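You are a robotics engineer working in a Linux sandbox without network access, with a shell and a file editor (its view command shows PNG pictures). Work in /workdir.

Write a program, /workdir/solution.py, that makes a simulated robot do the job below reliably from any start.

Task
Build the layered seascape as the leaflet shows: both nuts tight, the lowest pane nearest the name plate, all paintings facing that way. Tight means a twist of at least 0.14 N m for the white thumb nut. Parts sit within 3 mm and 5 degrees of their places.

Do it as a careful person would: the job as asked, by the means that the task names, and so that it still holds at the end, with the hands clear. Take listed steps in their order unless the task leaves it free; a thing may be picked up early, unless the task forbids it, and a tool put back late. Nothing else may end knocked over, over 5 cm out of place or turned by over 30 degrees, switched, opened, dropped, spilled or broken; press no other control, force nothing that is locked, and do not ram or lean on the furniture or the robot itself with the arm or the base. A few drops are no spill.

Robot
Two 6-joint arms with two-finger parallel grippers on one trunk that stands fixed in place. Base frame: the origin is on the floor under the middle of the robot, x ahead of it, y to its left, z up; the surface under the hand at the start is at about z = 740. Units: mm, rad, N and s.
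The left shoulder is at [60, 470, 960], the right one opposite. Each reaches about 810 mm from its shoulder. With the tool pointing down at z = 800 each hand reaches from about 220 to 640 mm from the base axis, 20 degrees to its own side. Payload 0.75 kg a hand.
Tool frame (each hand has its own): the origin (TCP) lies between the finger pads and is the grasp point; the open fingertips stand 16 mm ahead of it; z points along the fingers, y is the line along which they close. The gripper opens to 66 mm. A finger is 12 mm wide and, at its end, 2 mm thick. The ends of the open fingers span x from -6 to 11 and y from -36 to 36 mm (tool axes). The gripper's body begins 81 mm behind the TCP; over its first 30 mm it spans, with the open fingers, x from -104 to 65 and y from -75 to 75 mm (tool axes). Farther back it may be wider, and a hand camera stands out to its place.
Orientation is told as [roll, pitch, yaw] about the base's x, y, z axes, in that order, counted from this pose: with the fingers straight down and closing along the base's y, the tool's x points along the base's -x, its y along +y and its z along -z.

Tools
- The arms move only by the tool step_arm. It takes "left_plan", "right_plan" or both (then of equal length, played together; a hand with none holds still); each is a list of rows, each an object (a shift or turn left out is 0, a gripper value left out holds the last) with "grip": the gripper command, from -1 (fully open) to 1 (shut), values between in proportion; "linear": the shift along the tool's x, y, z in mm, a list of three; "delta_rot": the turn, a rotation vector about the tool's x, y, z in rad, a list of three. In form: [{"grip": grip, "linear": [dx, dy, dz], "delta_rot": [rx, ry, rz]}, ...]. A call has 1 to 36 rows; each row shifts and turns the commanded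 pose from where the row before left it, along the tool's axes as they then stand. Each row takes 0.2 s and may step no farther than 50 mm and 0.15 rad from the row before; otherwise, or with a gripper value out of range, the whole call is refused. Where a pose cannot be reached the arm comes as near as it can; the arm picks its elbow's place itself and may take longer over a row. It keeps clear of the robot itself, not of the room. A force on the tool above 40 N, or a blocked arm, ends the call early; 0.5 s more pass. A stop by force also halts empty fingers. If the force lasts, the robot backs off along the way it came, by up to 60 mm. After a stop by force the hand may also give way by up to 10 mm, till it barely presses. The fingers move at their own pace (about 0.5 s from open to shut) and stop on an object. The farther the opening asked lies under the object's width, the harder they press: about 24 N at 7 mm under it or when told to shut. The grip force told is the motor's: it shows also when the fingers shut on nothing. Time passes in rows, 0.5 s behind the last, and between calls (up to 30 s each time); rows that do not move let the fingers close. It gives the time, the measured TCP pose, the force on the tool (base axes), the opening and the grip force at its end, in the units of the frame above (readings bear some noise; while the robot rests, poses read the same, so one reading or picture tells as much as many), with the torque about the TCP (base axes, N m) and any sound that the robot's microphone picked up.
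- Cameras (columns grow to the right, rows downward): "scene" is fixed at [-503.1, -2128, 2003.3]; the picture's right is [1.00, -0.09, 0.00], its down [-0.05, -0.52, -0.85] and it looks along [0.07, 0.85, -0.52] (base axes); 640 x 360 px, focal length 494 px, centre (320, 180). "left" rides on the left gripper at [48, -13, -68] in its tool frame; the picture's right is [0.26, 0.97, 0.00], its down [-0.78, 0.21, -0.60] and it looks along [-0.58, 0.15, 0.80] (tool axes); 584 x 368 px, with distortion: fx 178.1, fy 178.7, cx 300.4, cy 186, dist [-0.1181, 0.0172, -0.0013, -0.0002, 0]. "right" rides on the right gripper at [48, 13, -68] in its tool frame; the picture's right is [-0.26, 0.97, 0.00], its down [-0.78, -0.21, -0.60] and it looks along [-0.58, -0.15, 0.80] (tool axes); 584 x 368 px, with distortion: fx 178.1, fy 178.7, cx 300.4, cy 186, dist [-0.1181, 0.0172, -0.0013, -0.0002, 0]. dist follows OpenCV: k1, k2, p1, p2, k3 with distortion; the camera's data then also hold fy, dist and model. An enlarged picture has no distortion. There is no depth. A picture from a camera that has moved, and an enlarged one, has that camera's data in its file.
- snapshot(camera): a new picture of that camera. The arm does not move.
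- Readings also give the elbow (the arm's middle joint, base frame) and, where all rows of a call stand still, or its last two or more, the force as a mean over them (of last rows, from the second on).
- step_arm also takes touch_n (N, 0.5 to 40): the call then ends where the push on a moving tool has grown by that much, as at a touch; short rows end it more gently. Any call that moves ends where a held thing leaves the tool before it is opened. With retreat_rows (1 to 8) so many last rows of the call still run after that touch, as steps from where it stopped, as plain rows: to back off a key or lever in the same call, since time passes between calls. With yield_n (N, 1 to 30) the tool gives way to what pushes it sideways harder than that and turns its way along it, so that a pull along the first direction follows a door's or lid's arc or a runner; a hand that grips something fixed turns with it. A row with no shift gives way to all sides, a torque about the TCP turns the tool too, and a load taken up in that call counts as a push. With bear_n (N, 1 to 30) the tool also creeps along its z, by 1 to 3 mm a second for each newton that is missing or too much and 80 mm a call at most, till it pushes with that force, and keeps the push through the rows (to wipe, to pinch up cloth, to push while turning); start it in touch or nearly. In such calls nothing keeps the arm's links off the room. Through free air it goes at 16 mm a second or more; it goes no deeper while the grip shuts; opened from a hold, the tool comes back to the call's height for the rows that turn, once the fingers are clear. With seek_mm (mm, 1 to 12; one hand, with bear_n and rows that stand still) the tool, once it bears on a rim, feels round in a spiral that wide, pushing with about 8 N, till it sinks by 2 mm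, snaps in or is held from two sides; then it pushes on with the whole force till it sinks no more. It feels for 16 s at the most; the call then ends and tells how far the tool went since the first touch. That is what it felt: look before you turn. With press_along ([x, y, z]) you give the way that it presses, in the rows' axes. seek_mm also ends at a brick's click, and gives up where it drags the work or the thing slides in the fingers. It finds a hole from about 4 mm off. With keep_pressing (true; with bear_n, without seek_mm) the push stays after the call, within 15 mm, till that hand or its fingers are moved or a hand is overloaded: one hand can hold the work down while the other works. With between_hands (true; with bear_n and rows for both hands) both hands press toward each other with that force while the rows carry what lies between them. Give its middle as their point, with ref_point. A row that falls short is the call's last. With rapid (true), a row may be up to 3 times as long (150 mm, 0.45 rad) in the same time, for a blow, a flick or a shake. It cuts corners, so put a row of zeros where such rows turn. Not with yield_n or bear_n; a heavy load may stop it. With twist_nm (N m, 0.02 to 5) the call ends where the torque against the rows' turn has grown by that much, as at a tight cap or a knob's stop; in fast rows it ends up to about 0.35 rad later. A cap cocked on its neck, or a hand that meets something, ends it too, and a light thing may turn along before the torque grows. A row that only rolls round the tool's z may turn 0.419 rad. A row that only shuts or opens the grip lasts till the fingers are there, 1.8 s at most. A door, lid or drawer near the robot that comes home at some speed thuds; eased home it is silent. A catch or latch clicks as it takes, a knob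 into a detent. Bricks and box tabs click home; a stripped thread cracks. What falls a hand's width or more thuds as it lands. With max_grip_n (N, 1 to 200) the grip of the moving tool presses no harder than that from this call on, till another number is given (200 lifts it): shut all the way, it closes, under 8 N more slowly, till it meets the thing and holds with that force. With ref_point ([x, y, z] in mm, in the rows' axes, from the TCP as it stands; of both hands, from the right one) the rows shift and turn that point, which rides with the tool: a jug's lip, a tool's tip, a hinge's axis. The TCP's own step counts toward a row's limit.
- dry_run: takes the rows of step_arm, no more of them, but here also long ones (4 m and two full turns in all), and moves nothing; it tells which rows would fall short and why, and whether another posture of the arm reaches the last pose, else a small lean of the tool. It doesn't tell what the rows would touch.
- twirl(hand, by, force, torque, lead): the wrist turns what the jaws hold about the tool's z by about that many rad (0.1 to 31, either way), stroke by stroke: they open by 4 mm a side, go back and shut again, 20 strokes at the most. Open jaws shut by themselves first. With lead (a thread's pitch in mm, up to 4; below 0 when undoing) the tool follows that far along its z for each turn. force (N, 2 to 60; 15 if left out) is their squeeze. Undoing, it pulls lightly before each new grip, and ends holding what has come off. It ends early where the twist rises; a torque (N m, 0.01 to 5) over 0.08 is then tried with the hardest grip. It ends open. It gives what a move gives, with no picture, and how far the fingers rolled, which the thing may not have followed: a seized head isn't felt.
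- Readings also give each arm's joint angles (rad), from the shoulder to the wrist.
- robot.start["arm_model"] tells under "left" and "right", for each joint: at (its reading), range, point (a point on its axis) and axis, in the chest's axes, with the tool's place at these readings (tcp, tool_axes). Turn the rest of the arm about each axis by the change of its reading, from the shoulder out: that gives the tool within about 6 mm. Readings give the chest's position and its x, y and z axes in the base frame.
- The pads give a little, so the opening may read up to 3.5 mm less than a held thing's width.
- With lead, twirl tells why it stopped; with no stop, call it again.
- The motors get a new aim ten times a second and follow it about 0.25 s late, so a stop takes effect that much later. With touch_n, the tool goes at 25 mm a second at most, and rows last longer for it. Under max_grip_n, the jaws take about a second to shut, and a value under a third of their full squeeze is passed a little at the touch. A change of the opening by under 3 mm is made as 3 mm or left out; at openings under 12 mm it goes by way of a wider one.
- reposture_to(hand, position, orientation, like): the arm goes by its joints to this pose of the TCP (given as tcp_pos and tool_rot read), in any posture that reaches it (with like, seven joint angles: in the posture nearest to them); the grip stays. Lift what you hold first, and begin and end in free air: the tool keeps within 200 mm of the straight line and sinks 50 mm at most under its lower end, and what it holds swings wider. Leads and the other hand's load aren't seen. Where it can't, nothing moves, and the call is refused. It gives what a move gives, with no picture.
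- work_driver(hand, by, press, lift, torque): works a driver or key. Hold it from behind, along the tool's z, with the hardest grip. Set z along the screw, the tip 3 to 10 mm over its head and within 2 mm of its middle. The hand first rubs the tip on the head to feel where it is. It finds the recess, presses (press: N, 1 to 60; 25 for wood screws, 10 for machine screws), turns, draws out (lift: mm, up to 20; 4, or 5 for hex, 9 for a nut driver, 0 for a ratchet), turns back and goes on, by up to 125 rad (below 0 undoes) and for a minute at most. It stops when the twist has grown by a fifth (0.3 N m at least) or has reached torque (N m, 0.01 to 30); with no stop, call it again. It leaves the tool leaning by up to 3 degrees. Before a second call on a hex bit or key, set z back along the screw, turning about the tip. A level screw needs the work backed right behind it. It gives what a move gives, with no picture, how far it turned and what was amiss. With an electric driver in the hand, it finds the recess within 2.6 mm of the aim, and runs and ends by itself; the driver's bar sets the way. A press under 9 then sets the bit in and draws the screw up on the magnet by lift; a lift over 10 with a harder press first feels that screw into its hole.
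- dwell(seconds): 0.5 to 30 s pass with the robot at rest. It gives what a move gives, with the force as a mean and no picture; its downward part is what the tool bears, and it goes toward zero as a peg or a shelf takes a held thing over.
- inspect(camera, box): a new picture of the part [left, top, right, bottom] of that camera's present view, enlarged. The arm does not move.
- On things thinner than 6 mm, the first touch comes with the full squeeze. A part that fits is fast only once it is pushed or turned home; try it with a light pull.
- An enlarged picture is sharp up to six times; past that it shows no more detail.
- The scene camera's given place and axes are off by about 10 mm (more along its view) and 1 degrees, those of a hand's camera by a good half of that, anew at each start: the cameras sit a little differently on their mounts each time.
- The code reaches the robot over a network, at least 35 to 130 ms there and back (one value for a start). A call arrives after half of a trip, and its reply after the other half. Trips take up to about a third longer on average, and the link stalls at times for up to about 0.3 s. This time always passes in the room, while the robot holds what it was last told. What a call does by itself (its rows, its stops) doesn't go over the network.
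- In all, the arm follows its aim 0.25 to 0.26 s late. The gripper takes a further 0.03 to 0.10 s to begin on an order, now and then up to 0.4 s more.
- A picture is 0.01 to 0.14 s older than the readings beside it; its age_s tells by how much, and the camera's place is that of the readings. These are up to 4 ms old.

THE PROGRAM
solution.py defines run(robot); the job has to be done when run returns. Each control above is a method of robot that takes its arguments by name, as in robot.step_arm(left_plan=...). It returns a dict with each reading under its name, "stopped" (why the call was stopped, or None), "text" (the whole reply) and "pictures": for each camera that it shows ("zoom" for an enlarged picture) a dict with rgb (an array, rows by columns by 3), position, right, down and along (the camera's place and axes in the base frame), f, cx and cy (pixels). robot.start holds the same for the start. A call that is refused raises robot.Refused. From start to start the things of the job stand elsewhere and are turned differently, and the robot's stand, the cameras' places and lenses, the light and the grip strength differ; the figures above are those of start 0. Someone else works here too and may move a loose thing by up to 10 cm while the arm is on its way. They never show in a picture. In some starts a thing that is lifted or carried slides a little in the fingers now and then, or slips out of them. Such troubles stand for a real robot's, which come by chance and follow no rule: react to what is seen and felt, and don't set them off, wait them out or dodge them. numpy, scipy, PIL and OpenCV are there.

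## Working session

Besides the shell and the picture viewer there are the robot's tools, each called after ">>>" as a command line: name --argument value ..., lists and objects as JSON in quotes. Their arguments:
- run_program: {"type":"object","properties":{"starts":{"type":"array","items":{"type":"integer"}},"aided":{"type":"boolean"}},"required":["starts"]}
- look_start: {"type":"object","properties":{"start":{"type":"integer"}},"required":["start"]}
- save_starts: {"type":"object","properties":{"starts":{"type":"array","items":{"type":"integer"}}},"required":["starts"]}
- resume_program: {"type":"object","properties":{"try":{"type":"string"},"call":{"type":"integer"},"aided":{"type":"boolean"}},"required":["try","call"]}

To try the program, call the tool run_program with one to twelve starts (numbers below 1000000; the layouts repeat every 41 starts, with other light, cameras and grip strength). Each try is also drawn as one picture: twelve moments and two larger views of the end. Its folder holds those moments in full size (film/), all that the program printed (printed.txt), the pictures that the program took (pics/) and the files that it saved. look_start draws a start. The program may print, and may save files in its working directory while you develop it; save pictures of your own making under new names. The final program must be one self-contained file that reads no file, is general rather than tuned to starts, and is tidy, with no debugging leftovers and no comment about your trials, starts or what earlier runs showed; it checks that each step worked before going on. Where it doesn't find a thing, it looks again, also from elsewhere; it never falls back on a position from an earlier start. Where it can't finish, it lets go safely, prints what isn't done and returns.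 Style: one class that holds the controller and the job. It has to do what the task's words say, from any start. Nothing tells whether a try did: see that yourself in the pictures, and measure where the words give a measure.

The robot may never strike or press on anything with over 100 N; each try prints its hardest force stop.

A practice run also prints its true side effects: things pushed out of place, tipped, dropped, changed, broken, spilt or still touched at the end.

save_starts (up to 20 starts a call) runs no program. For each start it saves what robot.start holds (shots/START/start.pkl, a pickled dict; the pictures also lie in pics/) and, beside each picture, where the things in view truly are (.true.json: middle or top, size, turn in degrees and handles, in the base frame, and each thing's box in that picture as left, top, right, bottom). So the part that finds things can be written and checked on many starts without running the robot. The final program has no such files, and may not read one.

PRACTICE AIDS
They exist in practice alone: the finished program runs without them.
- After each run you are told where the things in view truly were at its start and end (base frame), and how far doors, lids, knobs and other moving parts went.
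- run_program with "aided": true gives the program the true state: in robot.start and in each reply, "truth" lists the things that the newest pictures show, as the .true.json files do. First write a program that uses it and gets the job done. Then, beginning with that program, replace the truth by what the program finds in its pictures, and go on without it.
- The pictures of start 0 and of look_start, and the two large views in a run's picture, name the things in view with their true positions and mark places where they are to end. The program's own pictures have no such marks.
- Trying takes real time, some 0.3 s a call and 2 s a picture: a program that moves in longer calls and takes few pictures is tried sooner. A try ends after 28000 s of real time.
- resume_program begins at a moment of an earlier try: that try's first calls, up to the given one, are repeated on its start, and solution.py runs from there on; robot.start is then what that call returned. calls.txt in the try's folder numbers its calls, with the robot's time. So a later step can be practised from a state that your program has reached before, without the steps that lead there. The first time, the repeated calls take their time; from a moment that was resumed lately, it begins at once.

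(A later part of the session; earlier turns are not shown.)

>>> run_program --starts '[19,38]'

```text
start 19: the program ran to its end; ended at 216 s after 120 calls; force stops 0; side effects: none; picture: runs/013_start19/film.png
truly, at the start (base frame, mm): seascape base middle [485.0, -20.0, 778.0], turned -90.0 degrees; light bar middle [313.0, -47.0, 758.0], turned 4.0 degrees; notched rail middle [495.0, 119.0, 763.0], turned 90.0 degrees; notched rail middle [495.0, -159.0, 763.0], turned -90.0 degrees; sand pane middle [355.0, -295.0, 775.0], turned -90.0 degrees; surf pane middle [340.0, 255.0, 781.0], turned -90.0 degrees; wave pane middle [465.0, -295.0, 787.0], turned -90.0 degrees; boat pane middle [425.0, 255.0, 793.0], turned -90.0 degrees; lighthouse pane middle [510.0, 255.0, 799.0], turned -90.0 degrees; hill pane middle [580.0, -315.0, 805.0], turned -90.0 degrees; sunset pane middle [603.0, 275.0, 811.0], turned -90.0 degrees; white thumb nut middle [417.0, 356.0, 759.0], turned -9.0 degrees; seascape board middle [555.0, -20.0, 751.0], turned -90.0 degrees; seascape leaflet middle [727.0, -20.0, 883.0], turned -90.0 degrees; teal t-shirt middle [473.0, -670.0, 770.0], its own corners (two of the hem, then the upper outer ends) [[396.0, -649.0, 742.0], [462.0, -699.0, 745.0], [461.0, -756.0, 741.0], [418.0, -581.0, 741.0]], the middle of its top edge [572.0, -695.0, 749.0], 18% lying open
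truly, at the end (base frame, mm): seascape base middle [485.0, -20.0, 778.0], turned -90.0 degrees; light bar middle [313.0, -47.0, 758.0], turned 4.0 degrees; notched rail middle [495.0, 119.0, 763.0], turned 90.0 degrees; notched rail middle [495.0, -159.0, 763.0], turned -90.0 degrees; sand pane middle [355.0, -295.0, 775.0], turned -90.0 degrees; surf pane middle [340.0, 255.0, 781.0], turned -90.0 degrees; wave pane middle [465.0, -295.0, 787.0], turned -90.0 degrees; boat pane middle [425.0, 255.0, 793.0], turned -90.0 degrees; lighthouse pane middle [510.0, 255.0, 799.0], turned -90.0 degrees; hill pane middle [580.0, -315.0, 805.0], turned -90.0 degrees; sunset pane middle [603.0, 275.0, 811.0], turned -90.0 degrees; white thumb nut middle [417.0, 356.0, 759.0], turned -9.0 degrees; blue glass block middle [575.0, 428.0, 751.0], turned 75.0 degrees

start 38: the program ran to its end; ended at 178 s after 114 calls; force stops 0; side effects: none; picture: runs/013_start38/film.png
truly, at the start (base frame, mm): seascape base middle [478.0, -31.0, 778.0], turned -90.0 degrees; light bar middle [317.0, -26.0, 758.0], turned -27.0 degrees; notched rail middle [487.0, 109.0, 763.0], turned 90.0 degrees; notched rail middle [489.0, -170.0, 763.0], turned -90.0 degrees; sand pane middle [349.0, -306.0, 775.0], turned -90.0 degrees; surf pane middle [332.0, 244.0, 781.0], turned -90.0 degrees; wave pane middle [459.0, -306.0, 787.0], turned -90.0 degrees; boat pane middle [417.0, 244.0, 793.0], turned -90.0 degrees; lighthouse pane middle [502.0, 244.0, 799.0], turned -90.0 degrees; hill pane middle [575.0, -325.0, 805.0], turned -90.0 degrees; sunset pane middle [594.0, 265.0, 811.0], turned -90.0 degrees; white thumb nut middle [324.0, -139.0, 759.0], turned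 -155.0 degrees; white thumb nut middle [386.0, 379.0, 750.0], turned 3.0 degrees; seascape board middle [548.0, -30.0, 751.0], turned -90.0 degrees; seascape leaflet middle [720.0, -29.0, 883.0], turned -90.0 degrees
truly, at the end (base frame, mm): seascape base middle [478.0, -31.0, 778.0], turned -90.0 degrees; light bar middle [317.0, -26.0, 758.0], turned -27.0 degrees; notched rail middle [487.0, 109.0, 763.0], turned 90.0 degrees; notched rail middle [489.0, -170.0, 763.0], turned -90.0 degrees; sand pane middle [349.0, -306.0, 775.0], turned -90.0 degrees; surf pane middle [332.0, 244.0, 781.0], turned -90.0 degrees; wave pane middle [459.0, -306.0, 787.0], turned -90.0 degrees; boat pane middle [417.0, 244.0, 793.0], turned -90.0 degrees; lighthouse pane middle [502.0, 244.0, 799.0], turned -90.0 degrees; hill pane middle [575.0, -325.0, 805.0], turned -90.0 degrees; sunset pane middle [594.0, 265.0, 811.0], turned -90.0 degrees; white thumb nut middle [324.0, -139.0, 759.0], turned -155.0 degrees; blue glass block middle [575.0, 428.0, 751.0], turned 75.0 degrees; green glass block middle [572.0, 543.0, 751.0], turned -15.0 degrees; blue glass block middle [658.0, 427.0, 751.0], turned -100.0 degrees; teal t-shirt middle [473.0, -670.0, 770.0], its own corners (two of the hem, then the upper outer ends) [[396.0, -649.0, 742.0], [462.0, -699.0, 745.0], [461.0, -756.0, 741.0], [418.0, -581.0, 741.0]], the middle of its top edge [572.0, -695.0, 749.0], 18% lying open
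```

```bash
cd /workdir && ls && wc -l src/* dev/*.py && cat runs/013_start19/log.txt runs/013_start38/log.txt
```

```text
dev
mk.sh
mont.py
pics
runs
shots
solution.py
src
start0
tab.py
  172 src/a_geom.py
  332 src/b_shapes.py
  214 src/c_core.py
  148 src/d_motion.py
  108 src/e_find.py
   16 dev/e1.py
   31 dev/e2.py
   26 dev/e3.py
   34 dev/e4.py
   17 dev/e5.py
    9 dev/e6.py
   38 dev/env.py
   14 dev/kin0.py
   58 dev/lib0.py
   20 dev/rec.py
   10 dev/t1.py
   24 dev/t2.py
   18 dev/t3.py
   40 dev/t4.py
   25 dev/t5.py
    9 dev/t6.py
   49 dev/t7.py
   19 dev/t8.py
   18 dev/u1.py
   12 dev/u2.py
   17 dev/u3.py
   19 dev/u4.py
   13 dev/u5.py
  125 dev/v0.py
   11 dev/x1.py
   27 dev/x2.py
 1673 total
32 True True
34 bar [317.5  -50.     1.68] True (317.2,-48.1,765.9|131.6,-122.8,0.0)
36 rail [ 505.  -157.5    0. ] True (501.7,-157.3,750.0|-0.1,-0.1,-179.6)
38 rail [505.  117.5   0. ] True (500.5,118.2,750.0|0.0,0.0,0.4)
40 nut [420.  357.5   0. ] True (423.2,354.9,768.0|180.0,-0.6,0.0)
40 nut [ 652.5  -262.5     0.79] False False
42 nut [740.   425.     0.79] False False
44 nut [ 485. -350.    0.] False False
32 True True
34 bar [312.5  -27.5    1.05] True (313.9,-25.7,765.9|153.3,94.3,0.0)
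36 rail [ 490. -165.    0.] True (485.4,-169.3,750.0|0.0,-0.1,-179.6)
38 rail [490. 110.   0.] True (485.4,108.9,750.0|0.0,0.0,0.5)
40 nut [380.  377.5   0. ] False False
42 nut [ 320.  -137.5    0. ] False False
44 nut [732.5  425.     0.79] False False
46 nut [377.5 377.5   0. ] False False
48 nut [ 320. -140.    0.] False False
50 nut [732.5  425.     0.79] False False
```

```bash
cd /workdir && cat src/a_geom.py src/b_shapes.py
```

```text
"""Builds the layered seascape: light bar, rails, thumb nuts, then the panes.

The hand cameras fit edge models of the parts. One Kalman filter holds the
errors of both arms and the poses of all parts, so that every picture also
calibrates the arm that took it. Units are mm and rad; poses are 4 x 4
matrices, and the geometry helpers work on stacks of them.
"""
import itertools
from types import SimpleNamespace as Record

import cv2
import numpy as np
from numpy import degrees, pi, radians
from numpy.linalg import inv, norm
from scipy.spatial import ConvexHull
from scipy.spatial.transform import Rotation

X, Y, Z = np.eye(3)
SIDE = {"left": 1, "right": -1}
OTHER = {"left": "right", "right": "left"}
DOWN = np.diag([-1.0, 1, -1, 1])            # the tool at roll = pitch = yaw = 0
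FLOOR = 750.0                               # top of the felt board
TABLE = 740.0


# ---------------------------------------------------------------- geometry

def pose(turn=(0, 0, 0), shift=(0, 0, 0)):
    """The pose with this rotation vector and this position."""
    turn, shift = np.broadcast_arrays(np.asarray(turn, float), np.asarray(shift, float))
    M = np.zeros(turn.shape[:-1] + (4, 4))
    M[..., :3, :3] = Rotation.from_rotvec(turn.reshape(-1, 3).copy()).as_matrix().reshape(turn.shape + (3,))
    M[..., :3, 3], M[..., 3, 3] = shift, 1
    return M


def spin(axis, angle):
    return pose(np.multiply.outer(angle, axis))


def move(shift):
    return pose(shift=shift)


def twist(M):
    """Rotation vector and position of a pose, as six numbers."""
    turn = Rotation.from_matrix(M[..., :3, :3].reshape(-1, 3, 3)).as_rotvec()
    return np.concatenate([turn.reshape(M.shape[:-2] + (3,)), M[..., :3, 3]], -1)


def untwist(t):
    return pose(t[..., :3], t[..., 3:])


def carry(M, points):
    """Points moved by a pose."""
    return np.asarray(points, float) @ np.swapaxes(M[..., :3, :3], -1, -2) + (
        M[..., None, :3, 3] if np.ndim(points) > 1 else M[..., :3, 3])


def yaw_of(M):
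    return np.arctan2(M[..., 1, 0], M[..., 0, 0])


def wrap(angle):
    return (angle + pi) % (2 * pi) - pi


def flat(x, y, yaw, z=FLOOR):
    """The pose of a thing that stands upright."""
    return pose(np.multiply.outer(yaw, Z), np.stack(np.broadcast_arrays(x, y, z), -1))


def line(a, b, step=20):
    """Poses from just after a to b, along a straight line."""
    way = twist(inv(a) @ b)
    count = 1 + int(max(norm(way[3:]), 150 * norm(way[:3])) / step)
    return a @ untwist(np.outer(np.arange(1, count + 1) / count, way))


def reading_pose(reply, hand):
    turn = Rotation.from_euler("xyz", reply[hand + "_tool_rot"]).as_rotvec()
    return pose(turn, reply[hand + "_tcp_pos"]) @ DOWN


# ---------------------------------------------------------------- the arms

JOINT_LOW = np.array([-2.0, -1.7, 0.2, -3.0, 0.3, -3.02])
JOINT_HIGH = np.array([2.6, 1.2, 2.9, 3.0, 2.17, 3.02])
JOINT_FRICTION = np.array([2.0, 7.8, 6.3, 3.0, 4.5, 2.0]) / 1000
JOINT_GIVE = np.array([0, -3.35, -1.6, -9.0, -10.0, 0]) / 1000      # rad per N m of weight
REACH = 598.0                               # shoulder to wrist
UPPER_ARM = np.array([59.55, 0, 300])


def shoulder(hand):
    return np.array([60.0, 470 * SIDE[hand], 960])


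def links(hand, q):
    """The frames of the six joints, and last that of the tool."""
    axes = (-SIDE[hand] * Z, Y, Y) + (-SIDE[hand] * Z, Y, -SIDE[hand] * Z)
    steps = (shoulder(hand), 0 * Z, UPPER_ARM, 300 * Z, 0 * Z, 0 * Z)
    frames = [np.eye(4)]
    for k, (axis, step) in enumerate(zip(axes, steps)):
        frames.append(frames[-1] @ pose(np.multiply.outer(q[..., k], axis), step))
    return frames[1:] + [frames[-1] @ move(200 * Z)], axes


def forward(hand, q):
    return links(hand, q)[0][-1]


def stretch(hand, M):
    """Distance from the shoulder to the wrist."""
    return norm(M[..., :3, 3] - 200 * M[..., :3, 2] - shoulder(hand), axis=-1)


def backward(hand, M):
    """Joint angles for a tool pose, elbow up."""
    wrist = M[..., :3, 3] - 200 * M[..., :3, 2] - shoulder(hand)
    upper, crook = norm(UPPER_ARM), np.arctan2(UPPER_ARM[0], UPPER_ARM[2])
    bend = np.arccos(np.clip((norm(wrist, axis=-1) ** 2 - upper ** 2 - 9e4) / (600 * upper), -1, 1))
    bearing = np.arctan2(wrist[..., 1], wrist[..., 0])
    slope = (np.arctan2(norm(wrist[..., :2], axis=-1), wrist[..., 2])
             - np.arctan2(300 * np.sin(bend), upper + 300 * np.cos(bend)))
    W = spin(Y, -slope - bend) @ spin(Z, -bearing) @ M
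    side = SIDE[hand]
    return np.stack([-side * bearing, slope - crook, bend + crook,
                     -side * np.arctan2(W[..., 1, 2], W[..., 0, 2]),
                     np.arccos(np.clip(W[..., 2, 2], -1, 1)),
                     -side * np.arctan2(W[..., 2, 1], -W[..., 2, 0])], -1)


def torques(hand, q, at, force):
    """Torque (N m) about each joint of a force that acts at a point of the tool."""
    frames, axes = links(hand, q)
    point = carry(frames[-1], at)
    return np.stack([((F[..., :3, :3] @ axis) * np.cross(point - F[..., :3, 3], force)).sum(-1) / 1000
                     for F, axis in zip(frames, axes)], -1)


def weight_torques(hand, q):
    """Torque (N m) of the arm's own weight about each joint."""
    frames, axes = links(hand, q)
    masses = ((1, 0.8, UPPER_ARM * 0.6), (2, 0.7, 170 * Z), (5, 0.9, 90 * Z))
    total = np.zeros(np.shape(q))
    for link, mass, centre in masses:
        point = carry(frames[link], centre)
        for k in range(1, min(link, 4) + 1):
            lever = np.cross(point - frames[k][..., :3, 3], -9.8e-3 * mass * Z)
            total[..., k] += ((frames[k][..., :3, :3] @ axes[k]) * lever).sum(-1)
    return total


def within_reach(hand, M):
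    """The pose, drawn level toward the shoulder as far as the arm's length asks."""
    wrist = M[:3, 3] - 200 * M[:3, 2] - shoulder(hand)
    share = np.sqrt(max(REACH ** 2 - wrist[2] ** 2, 0)) / norm(wrist[:2])
    return move(min(share - 1, 0) * wrist * [1, 1, 0]) @ M


def effort(hand, M):
    """How awkward a pose is for the arm; infinite where it can't be reached."""
    q, length = backward(hand, M), stretch(hand, M)
    spare = np.minimum(q - JOINT_LOW, JOINT_HIGH - q).min(-1)
    cost = (np.maximum(length - 560, 0) / 20) ** 2 + (np.maximum(0.3 - spare, 0) / 0.2) ** 2
    return np.where((length < REACH) & (spare > 0) & (M[..., 0, 3] > 215), cost, np.inf)


def grip_for(opening):
    return float(np.clip(1 - opening / 33, -1, 1))


# ---------------------------------------------------------------- shapes

def box(x0, x1, y0, y1, z0, z1):
    return np.array(list(itertools.product((x0, x1), (y0, y1), (z0, z1))), float)


def rod(x, y, *rings, sides=16):
    """A solid of revolution from its (radius, height) rings."""
    angles = np.arange(sides) * 2 * pi / sides
    return np.array([[x + r * np.cos(a), y + r * np.sin(a), z] for r, z in rings for a in angles])


def planes_of(corners):
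    planes = ConvexHull(corners).equations
    return planes[np.unique(np.round(planes, 4) + 0.0, axis=0, return_index=True)[1]]


def edge_samples(a, b, left, right, step):
    """Rows of point, stretch of edge, and the normals on its two sides."""
    count = max(1, round(norm(b - a) / step))
    return [np.r_[a + (b - a) * (k + 0.5) / count, (b - a) / count, left, right] for k in range(count)]


def model(solids, marks=(), step=2.5, coarse=None):
    """The edges of a union of convex solids, and of marks drawn on level faces.

    The coarse boxes stand for the shape where it hides or hinders something.
    """
    hulls = [planes_of(corners) for corners in solids]
    rows, owner = [], []
    for number, corners in enumerate(solids):
        hull = ConvexHull(corners)
        normals = hull.equations[:, :3]
        for face, corner in itertools.product(range(len(normals)), range(3)):
            beside = hull.neighbors[face, corner]
            if beside > face and normals[face] @ normals[beside] < 0.9999:
                ends = corners[np.delete(hull.simplices[face], corner)]
                rows += edge_samples(*ends, normals[face], normals[beside], step)
        owner += [number] * (len(rows) - len(owner))
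    rows, owner = np.array(rows), np.array(owner)
    angles = (np.arange(24)[:, None] + 0.37) * pi / 12
    across = np.cross(rows[:, 3:6] / norm(rows[:, 3:6], axis=1)[:, None], rows[:, 6:9])
    probes = rows[:, None, :3] + 0.1 * (np.cos(angles) * rows[:, None, 6:9] + np.sin(angles) * across[:, None])
    inside = np.array([(probes @ h[:, :3].T + h[:, 3] < 1e-6).all(2) for h in hulls])
    filled = inside.any(0).sum(1)
    joint = filled > inside[owner, np.arange(len(rows))].sum(1)
    rows[joint, 6:] = 0
    rows = list(rows[~joint | ((filled != 12) & (filled < 23))])
    for outline in marks:
        for a, b in zip(outline, np.roll(outline, -1, 0)):
            rows += edge_samples(a, b, Z, Z, step)
    rows = np.array(rows)
    bend = (rows[:, 6:9] * rows[:, 9:]).sum(1)
    coarse = coarse or [np.vstack(solids)]
    return Record(points=rows[:, :3], along=rows[:, 3:6], left=rows[:, 6:9], right=rows[:, 9:],
                  smooth=(bend > 0.9) & (bend < 0.9999), hulls=hulls, corners=coarse[0],
                  outer=[planes_of(c) for c in coarse], cloud=np.vstack([cloud(c, 12) for c in coarse]))


def cloud(corners, step):
    """Points all over the faces of a box."""
    low, high = corners.min(0), corners.max(0)
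    grid = np.array(list(itertools.product(*(np.linspace(a, b, 2 + int((b - a) / step)) for a, b in zip(low, high)))))
    return grid[((grid == low) | (grid == high)).any(1)]


def hidden(hulls, eye, points):
    """Which points lie behind one of these convex solids."""
    rays = points - eye
    length = norm(rays, axis=1)
    result = np.zeros(len(points), bool)
    for planes in hulls:
        slope = rays @ planes[:, :3].T / length[:, None]
        meet = -(planes[:, :3] @ eye + planes[:, 3] + 0.05) / np.where(abs(slope) < 1e-9, 1e-9, slope)
        leave = np.minimum(np.where(slope >= 0, meet, np.inf).min(1), length - 0.4)
        result |= np.where(slope < 0, meet, 0).max(1) < leave
    return result


DECK = 18.0                                 # top of the base
CHANNEL_FLOOR = 10.0
PIN_Y = 71.0
STUD_TOP = 55.5
RAIL_HOLE_Y = 6.0
RAIL_HEIGHT = 26.0
NOTCH_FLOOR = 4.0
PITCH = 22.0                                # from notch to notch
PANES = {"sand": 50, "surf": 62, "wave": 74, "boat": 86, "lighthouse": 98, "hill": 110, "sunset": 122}
HOLDERS = [(-200, -275), (-215, 275), (-90, -275), (-130, 275), (-45, 275), (25, -295), (47, 295)]


def base_model(DECK=DECK, CHANNEL_FLOOR=CHANNEL_FLOOR, cw=11.5, cl=75.5, PIN_Y=PIN_Y, px=66, r=3, STUD_TOP=STUD_TOP, ph=14, ch=1.0):
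    """The base; its name plate is on the face toward -x."""
    solids = [box(-92, 92, -92, 92, 0, CHANNEL_FLOOR)]
    for s in (1, -1):
        solids += [box(-92, 92, cw * s, 92 * s, CHANNEL_FLOOR, DECK), box(cl * s, 92 * s, -cw, cw, CHANNEL_FLOOR, DECK)]
        for x, top in ((-px, DECK + ph), (0, STUD_TOP), (px, DECK + ph)):
            solids.append(rod(x, PIN_Y * s, (r, DECK), (r, top - ch), (r - ch, top)))
    return model(solids, coarse=[box(-92, 92, -92, 92, 0, DECK)] + [s for s in solids if len(s) > 8])


def rail_model(back=-5.0, hole_y=RAIL_HOLE_Y, hole=3.4, tooth=24.0, notch=3.0, lead=1.5, drop=4.3, floor=NOTCH_FLOOR):
    """A rail; its notches open toward -y."""
    solids = [box(-86, 86, back, 17, 0, RAIL_HEIGHT), box(-86, 86, -17, back, 0, floor)]
    for k in range(-4, 4):
        a, b = k * PITCH + notch, (k + 1) * PITCH - notch
        a, lead_a = (a, lead) if k > -4 else (-86, 0)
        b, lead_b = (b, lead) if k < 3 else (86, 0)
        outline = [(a, floor), (b, floor), (b, tooth - drop), (b - lead_b, tooth), (a + lead_a, tooth), (a, tooth - drop)]
        solids.append(np.array([[x, y, z] for x, z in outline for y in (-17, back)]))
    return model(solids, [rod(x, hole_y, (hole, RAIL_HEIGHT)) for x in (-66, 0, 66)])


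def bar_model(pitch=20.0, a=2.5, b=4.0):
    lamps = [np.array([[-a, -b, 16], [a, -b, 16], [a, b, 16], [-a, b, 16]]) + k * pitch * X for k in range(-3, 4)]
    return model([box(-75, 75, -11, 11, 0, 16)], lamps)


def nut_model(r=9.7, top=18.0):
    return model([rod(0, 0, (r, 0), (r, top), sides=24)])


def pane_model(height):
    """A pane; its painting faces -y."""
    return model([box(-60, 60, -2.5, 2.5, 0, height)])


def board_model(gap=3.0, out=11.0, half=30.0, top=12.0):
    """The felt board with the pairs of strips that hold the panes."""
    strips = [box(x + gap * s, x + out * s, y - half, y + half, 0, top) for x, y in HOLDERS for s in (1, -1)]
    return model([box(-275, 275, -380, 380, -10, 0)] + strips, step=5, coarse=strips)


def leaflet_model():
    """The leaflet on its stand; z runs up the sheet."""
    return model([box(0, 12, -210, 210, 0, 300)], step=10)


LEAFLET_ON_BOARD = pose(radians(28) * Y, 76 * X)


def finger_corners(side, opening, xa=-1.0, xb=9.0, t=1.6, zt=16.2, x0=-13.8, x1=12.0, x2=-12.0, x3=15.7, w=18.5, y1=3.4):
    """The wedge of a finger and the bulge behind it, in the tool frame."""
    wedge = np.array([[xa, 0, zt], [xb, 0, zt], [xb, t, zt], [xa, t, zt],
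                      [x0, y1, -20], [x1, y1, -20], [x3, w, -20], [x2, w, -20]])
    return [(corners + opening / 2 * Y) * [1, side, 1] for corners in (wedge, box(-20, 22, 2, 48, -81, -20))]


HAND_SOLIDS = [box(-104, 65, -75, 75, -125, -81), box(35, 65, -30, 30, -81, -62), box(-50, 50, -50, 50, -250, -125)]
HAND_CLOUD = np.vstack([cloud(box(-125, 85, -95, 95, -140, -60), 45), cloud(box(-35, 35, -65, 65, -60, 30), 35),
                        cloud(box(-65, 65, -65, 65, -260, -140), 65)])


def fingers_model(opening, **k):
    """The outlines of the two fingertips."""
    shape = model([finger_corners(side, opening, **k)[0] for side in (1, -1)], step=1.5)
    shape.smooth[:] = True
    near_tip = shape.points[:, 2] > -10
    for field in ("points", "along", "left", "right", "smooth"):
        setattr(shape, field, getattr(shape, field)[near_tip])
    return shape


# ---------------------------------------------------------------- pictures

CLEAR_RAY = np.array([-0.17, 0, 0.985])     # the middle of what a hand camera sees beside the fingers


def project(view, points, lens):
    """Pixels of points given in the camera's frame; lens holds the errors of focal length and centre."""
    xy = points[..., :2] / np.maximum(points[..., 2:], 1e-3)
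    r2 = np.minimum((xy * xy).sum(-1, keepdims=True), 25)
    k1, k2, p1, p2, k3 = view.dist
    a, b = xy[..., :1], xy[..., 1:]
    xy = xy * (1 + r2 * (k1 + r2 * (k2 + r2 * k3))) + np.concatenate(
        [2 * p1 * a * b + p2 * (r2 + 2 * a * a), p1 * (r2 + 2 * b * b) + 2 * p2 * a * b], -1)
    return (xy * (1 + lens[..., :1]) + lens[..., 1:]) * view.focal + view.centre


def sample(image, pixels):
    return cv2.remap(image, pixels[..., 0].astype(np.float32), pixels[..., 1].astype(np.float32),
                     cv2.INTER_LINEAR, borderMode=cv2.BORDER_REPLICATE)


def in_sight(view, points, lens, blockers):
    """Which points of the camera's frame the picture shows."""
    pixels = project(view, points, lens)
    shown = (points[:, 2] > 15) & (pixels > 3).all(1) & (pixels < np.array(view.image.shape[1::-1]) - 4).all(1)
    for hulls, M in blockers:
        back = inv(M)
        shown[shown] = ~hidden(hulls, back[:3, 3], carry(back, points[shown]))
    return shown


def visible_edges(view, shape, M, lens, blockers):
    """The shape's edges in the picture, and how each moves across itself with the pose and the lens."""
    eye = inv(M)[:3, 3]
    left, right = (((eye - shape.points) * normals).sum(1) >= 0 for normals in (shape.left, shape.right))
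    pick = np.flatnonzero(np.where(shape.smooth, left != right, left | right))
    pick = pick[in_sight(view, carry(M, shape.points[pick]), lens, blockers)]
    pick = pick[~hidden(shape.hulls, eye, shape.points[pick])]
    if len(pick) < 8:
        return None
    points = shape.points[pick]
    pixels = project(view, carry(M, points), lens)
    along = project(view, carry(M, points + shape.along[pick]), lens) - pixels
    length = norm(along, axis=1) + 1e-9
    normal = along[:, ::-1] * [1, -1] / length[:, None]
    nudges = np.diag([1e-5] * 3 + [1e-3] * 3 + [1e-5] * 3)
    moved = project(view, carry(M @ untwist(nudges[:, :6]), points), lens + nudges[:, None, 6:])
    return Record(pixels=pixels, normal=normal, weight=np.minimum(length, 6) / 6, pick=pick,
                  slope=((moved - pixels) * normal).sum(2).T / nudges.diagonal())


def edge_peaks(view, edges, reach):
    """Offsets and strengths of the best few picture edges across each model edge."""
    offsets = np.arange(-reach - 1.5, reach + 1.51, 0.5)
    across = edges.pixels[:, None] + offsets[:, None] * edges.normal[:, None]
    along = (edges.normal[:, ::-1] * [1, -1])[:, None]
    profile = sum(sample(view.image, across + k * along) for k in (-1.5, -0.5, 0.5, 1.5)) / 4
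    change = norm(profile[:, 4:] - profile[:, :-4], axis=2)
    before, here, after = change[:, :-2], change[:, 1:-1], change[:, 2:]
    contrast = here / (profile[:, 3:-3].mean(2) + 70)
    strength = np.where((here > before) & (here >= after), np.clip((contrast - 0.025) / 0.12, 0, 1), 0)
    offset = offsets[3:-3] + 0.25 * (before - after) / np.minimum(before - 2 * here + after, -1e-6)
    best = np.argsort(-(strength > 0).astype(float) * contrast, axis=1)[:, :3 + int(reach / 8)]
    return np.take_along_axis(offset, best, 1), np.take_along_axis(strength, best, 1)


def fit_edges(view, shape, M, lens, spread, blockers):
    """Fits a shape expected at M in the camera's frame; spread is the covariance of pose and lens.

    Gives the pose and lens found, the share of the edges that the picture
    bears out, and what the picture alone tells about the nine numbers.
    """
    rng = np.random.default_rng(0)
    prior = inv(spread)
    gone = np.zeros(9)
    for width, starts in ((1.0, 80), (0.3, 24), (0.0, 1), (0.0, 1)):
        edges = visible_edges(view, shape, M, lens, blockers)
        if edges is None:
            return None
        J = edges.slope
        doubt = width * np.percentile(np.sqrt((J @ spread * J).sum(1)), 80)
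        reach = np.clip(round(3 * doubt), 3, 50)
        offset, strength = edge_peaks(view, edges, reach)
        steps = rng.standard_normal((starts, 9)) @ np.linalg.cholesky(spread).T * width
        steps[0] = 0
        for scale in np.geomspace(np.clip(doubt / 2, 1.2, 8), 1.0, 8 if width else 3):
            miss = offset - (steps @ J.T)[:, :, None]
            pull = strength / (1 + (miss / scale) ** 2) ** 2
            miss = np.take_along_axis(miss, pull.argmax(2)[..., None], 2)[..., 0]
            pull = pull.max(2) * edges.weight / scale ** 2
            information = (pull[..., None] * J).transpose(0, 2, 1) @ J
            push = (pull * miss) @ J
            step = np.linalg.solve(information + prior, (push - (steps + gone) @ prior)[..., None])[..., 0]
            steps += step
        miss = offset - (steps @ J.T)[:, :, None]
        support = (strength * np.exp(-(miss / 1.2) ** 2)).max(2) @ edges.weight
        best = np.argmax(support - 0.5 * ((steps + gone) @ prior * (steps + gone)).sum(1))
        M, lens, gone = M @ untwist(steps[best, :6]), lens + steps[best, 6:], gone + steps[best]
    return Record(pose=M, lens=lens, share=support[0] / edges.weight.sum(), size=edges.weight.sum(),
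                  information=information[0], push=push[0] - information[0] @ step[0],
                  surprise=np.sqrt(gone @ prior @ gone))


CELL = 2.5                                  # of the top view of the table
GRID = np.stack(np.meshgrid(np.arange(170, 850, CELL), np.arange(-520, 680, CELL), indexing="ij"), -1)


def warmth(logs):
    return logs[..., 0] - logs[..., 2]


def whiteness(logs):
    return logs[..., 2] - 0.5 * abs(warmth(logs) - 0.1)


def brownness(logs):
    return 0.7 * warmth(logs) - logs[..., 1]


def patches(feature, known, size, gap, yaws, count):
    """Rectangles in a top view where the feature is higher than on all four sides: (contrast, x, y, yaw)."""
    side = int(norm(feature.shape)) + 1
    half, rim = np.array(size) / 2 / CELL, 3
    best, best_yaw = np.full(feature.shape, -9.0), np.zeros(feature.shape)
    for yaw in yaws:
        turn = cv2.getRotationMatrix2D((feature.shape[1] / 2, feature.shape[0] / 2), -degrees(yaw), 1)
        turn[:, 2] += side / 2 - np.array(feature.shape[::-1]) / 2
        layers = cv2.warpAffine(np.dstack([feature * known, known, feature ** 2 * known]).astype(np.float32),
                                turn, (side, side))
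        inner = cv2.blur(layers, tuple(int(h * 0.85) * 2 + 1 for h in half[::-1]))
        mean = inner[..., 0] / (inner[..., 1] + 1e-6)
        rough = np.sqrt(np.maximum(inner[..., 2] / (inner[..., 1] + 1e-6) - mean ** 2, 0))
        steps = []
        for axis in (0, 1):
            kernel = [rim, rim]
            kernel[axis] = int(half[1 - axis]) * 2 + 1
            strip = cv2.blur(layers[..., :2], tuple(kernel))
            for sign in (1, -1):
                beside = np.roll(strip, sign * round(half[axis] + gap / CELL + rim / 2), axis)
                steps.append((mean * beside[..., 1] - beside[..., 0]) / np.maximum(beside[..., 1], 0.5))
        score = (np.min(steps, 0) + np.mean(steps, 0) - rough) / 2 * (inner[..., 1] > 0.5)
        score = cv2.warpAffine(score, turn, feature.shape[::-1], flags=cv2.WARP_INVERSE_MAP | cv2.INTER_LINEAR)
        best_yaw[score > best], best = yaw, np.maximum(best, score)
    found = []
    for _ in range(count):
        cell = np.unravel_index(best.argmax(), best.shape)
        found.append((best[cell], *GRID[cell], best_yaw[cell]))
        best[norm(GRID - GRID[cell], axis=2) < max(size) / 4 + 12] = -9
    return found


def find_board(warm, known):
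    """Where the felt's rim and the holders best fit a top view of warmth."""
    side = np.arange(-270.0, 100, 5)
    rims = [(np.c_[side, 0 * side + 380 * s], [0, s]) for s in (1, -1)]
    rims.append((np.c_[np.full(150, -275.0), np.linspace(-375, 375, 150)], [-1, 0]))
    rims += [(np.c_[np.full(12, x - 11.0), np.linspace(y - 25, y + 25, 12)], [1, 0]) for x, y in HOLDERS]
    warmer, colder = (np.vstack([points + 6 * s * np.array(way) for points, way in rims]) for s in (1, -1))
    warm = np.where(known, np.clip(warm, -0.1, 0.6), 0.25).astype(np.float32)
    best = (-np.inf,)
    for yaw in radians(np.arange(-30, 30.1, 1.5)):
        kernel = np.zeros((401, 401), np.float32)
        for points, sign in ((warmer, 1), (colder, -1)):
            np.add.at(kernel, tuple(np.round(points @ spin(Z, yaw)[:2, :2].T / CELL + 200).astype(int).T), sign)
        score = cv2.filter2D(warm, -1, cv2.GaussianBlur(kernel, (0, 0), 1), borderType=cv2.BORDER_REPLICATE)
        best = max(best, (score.max(), *GRID[np.unravel_index(score.argmax(), score.shape)], yaw))
    return flat(*best[1:])
```

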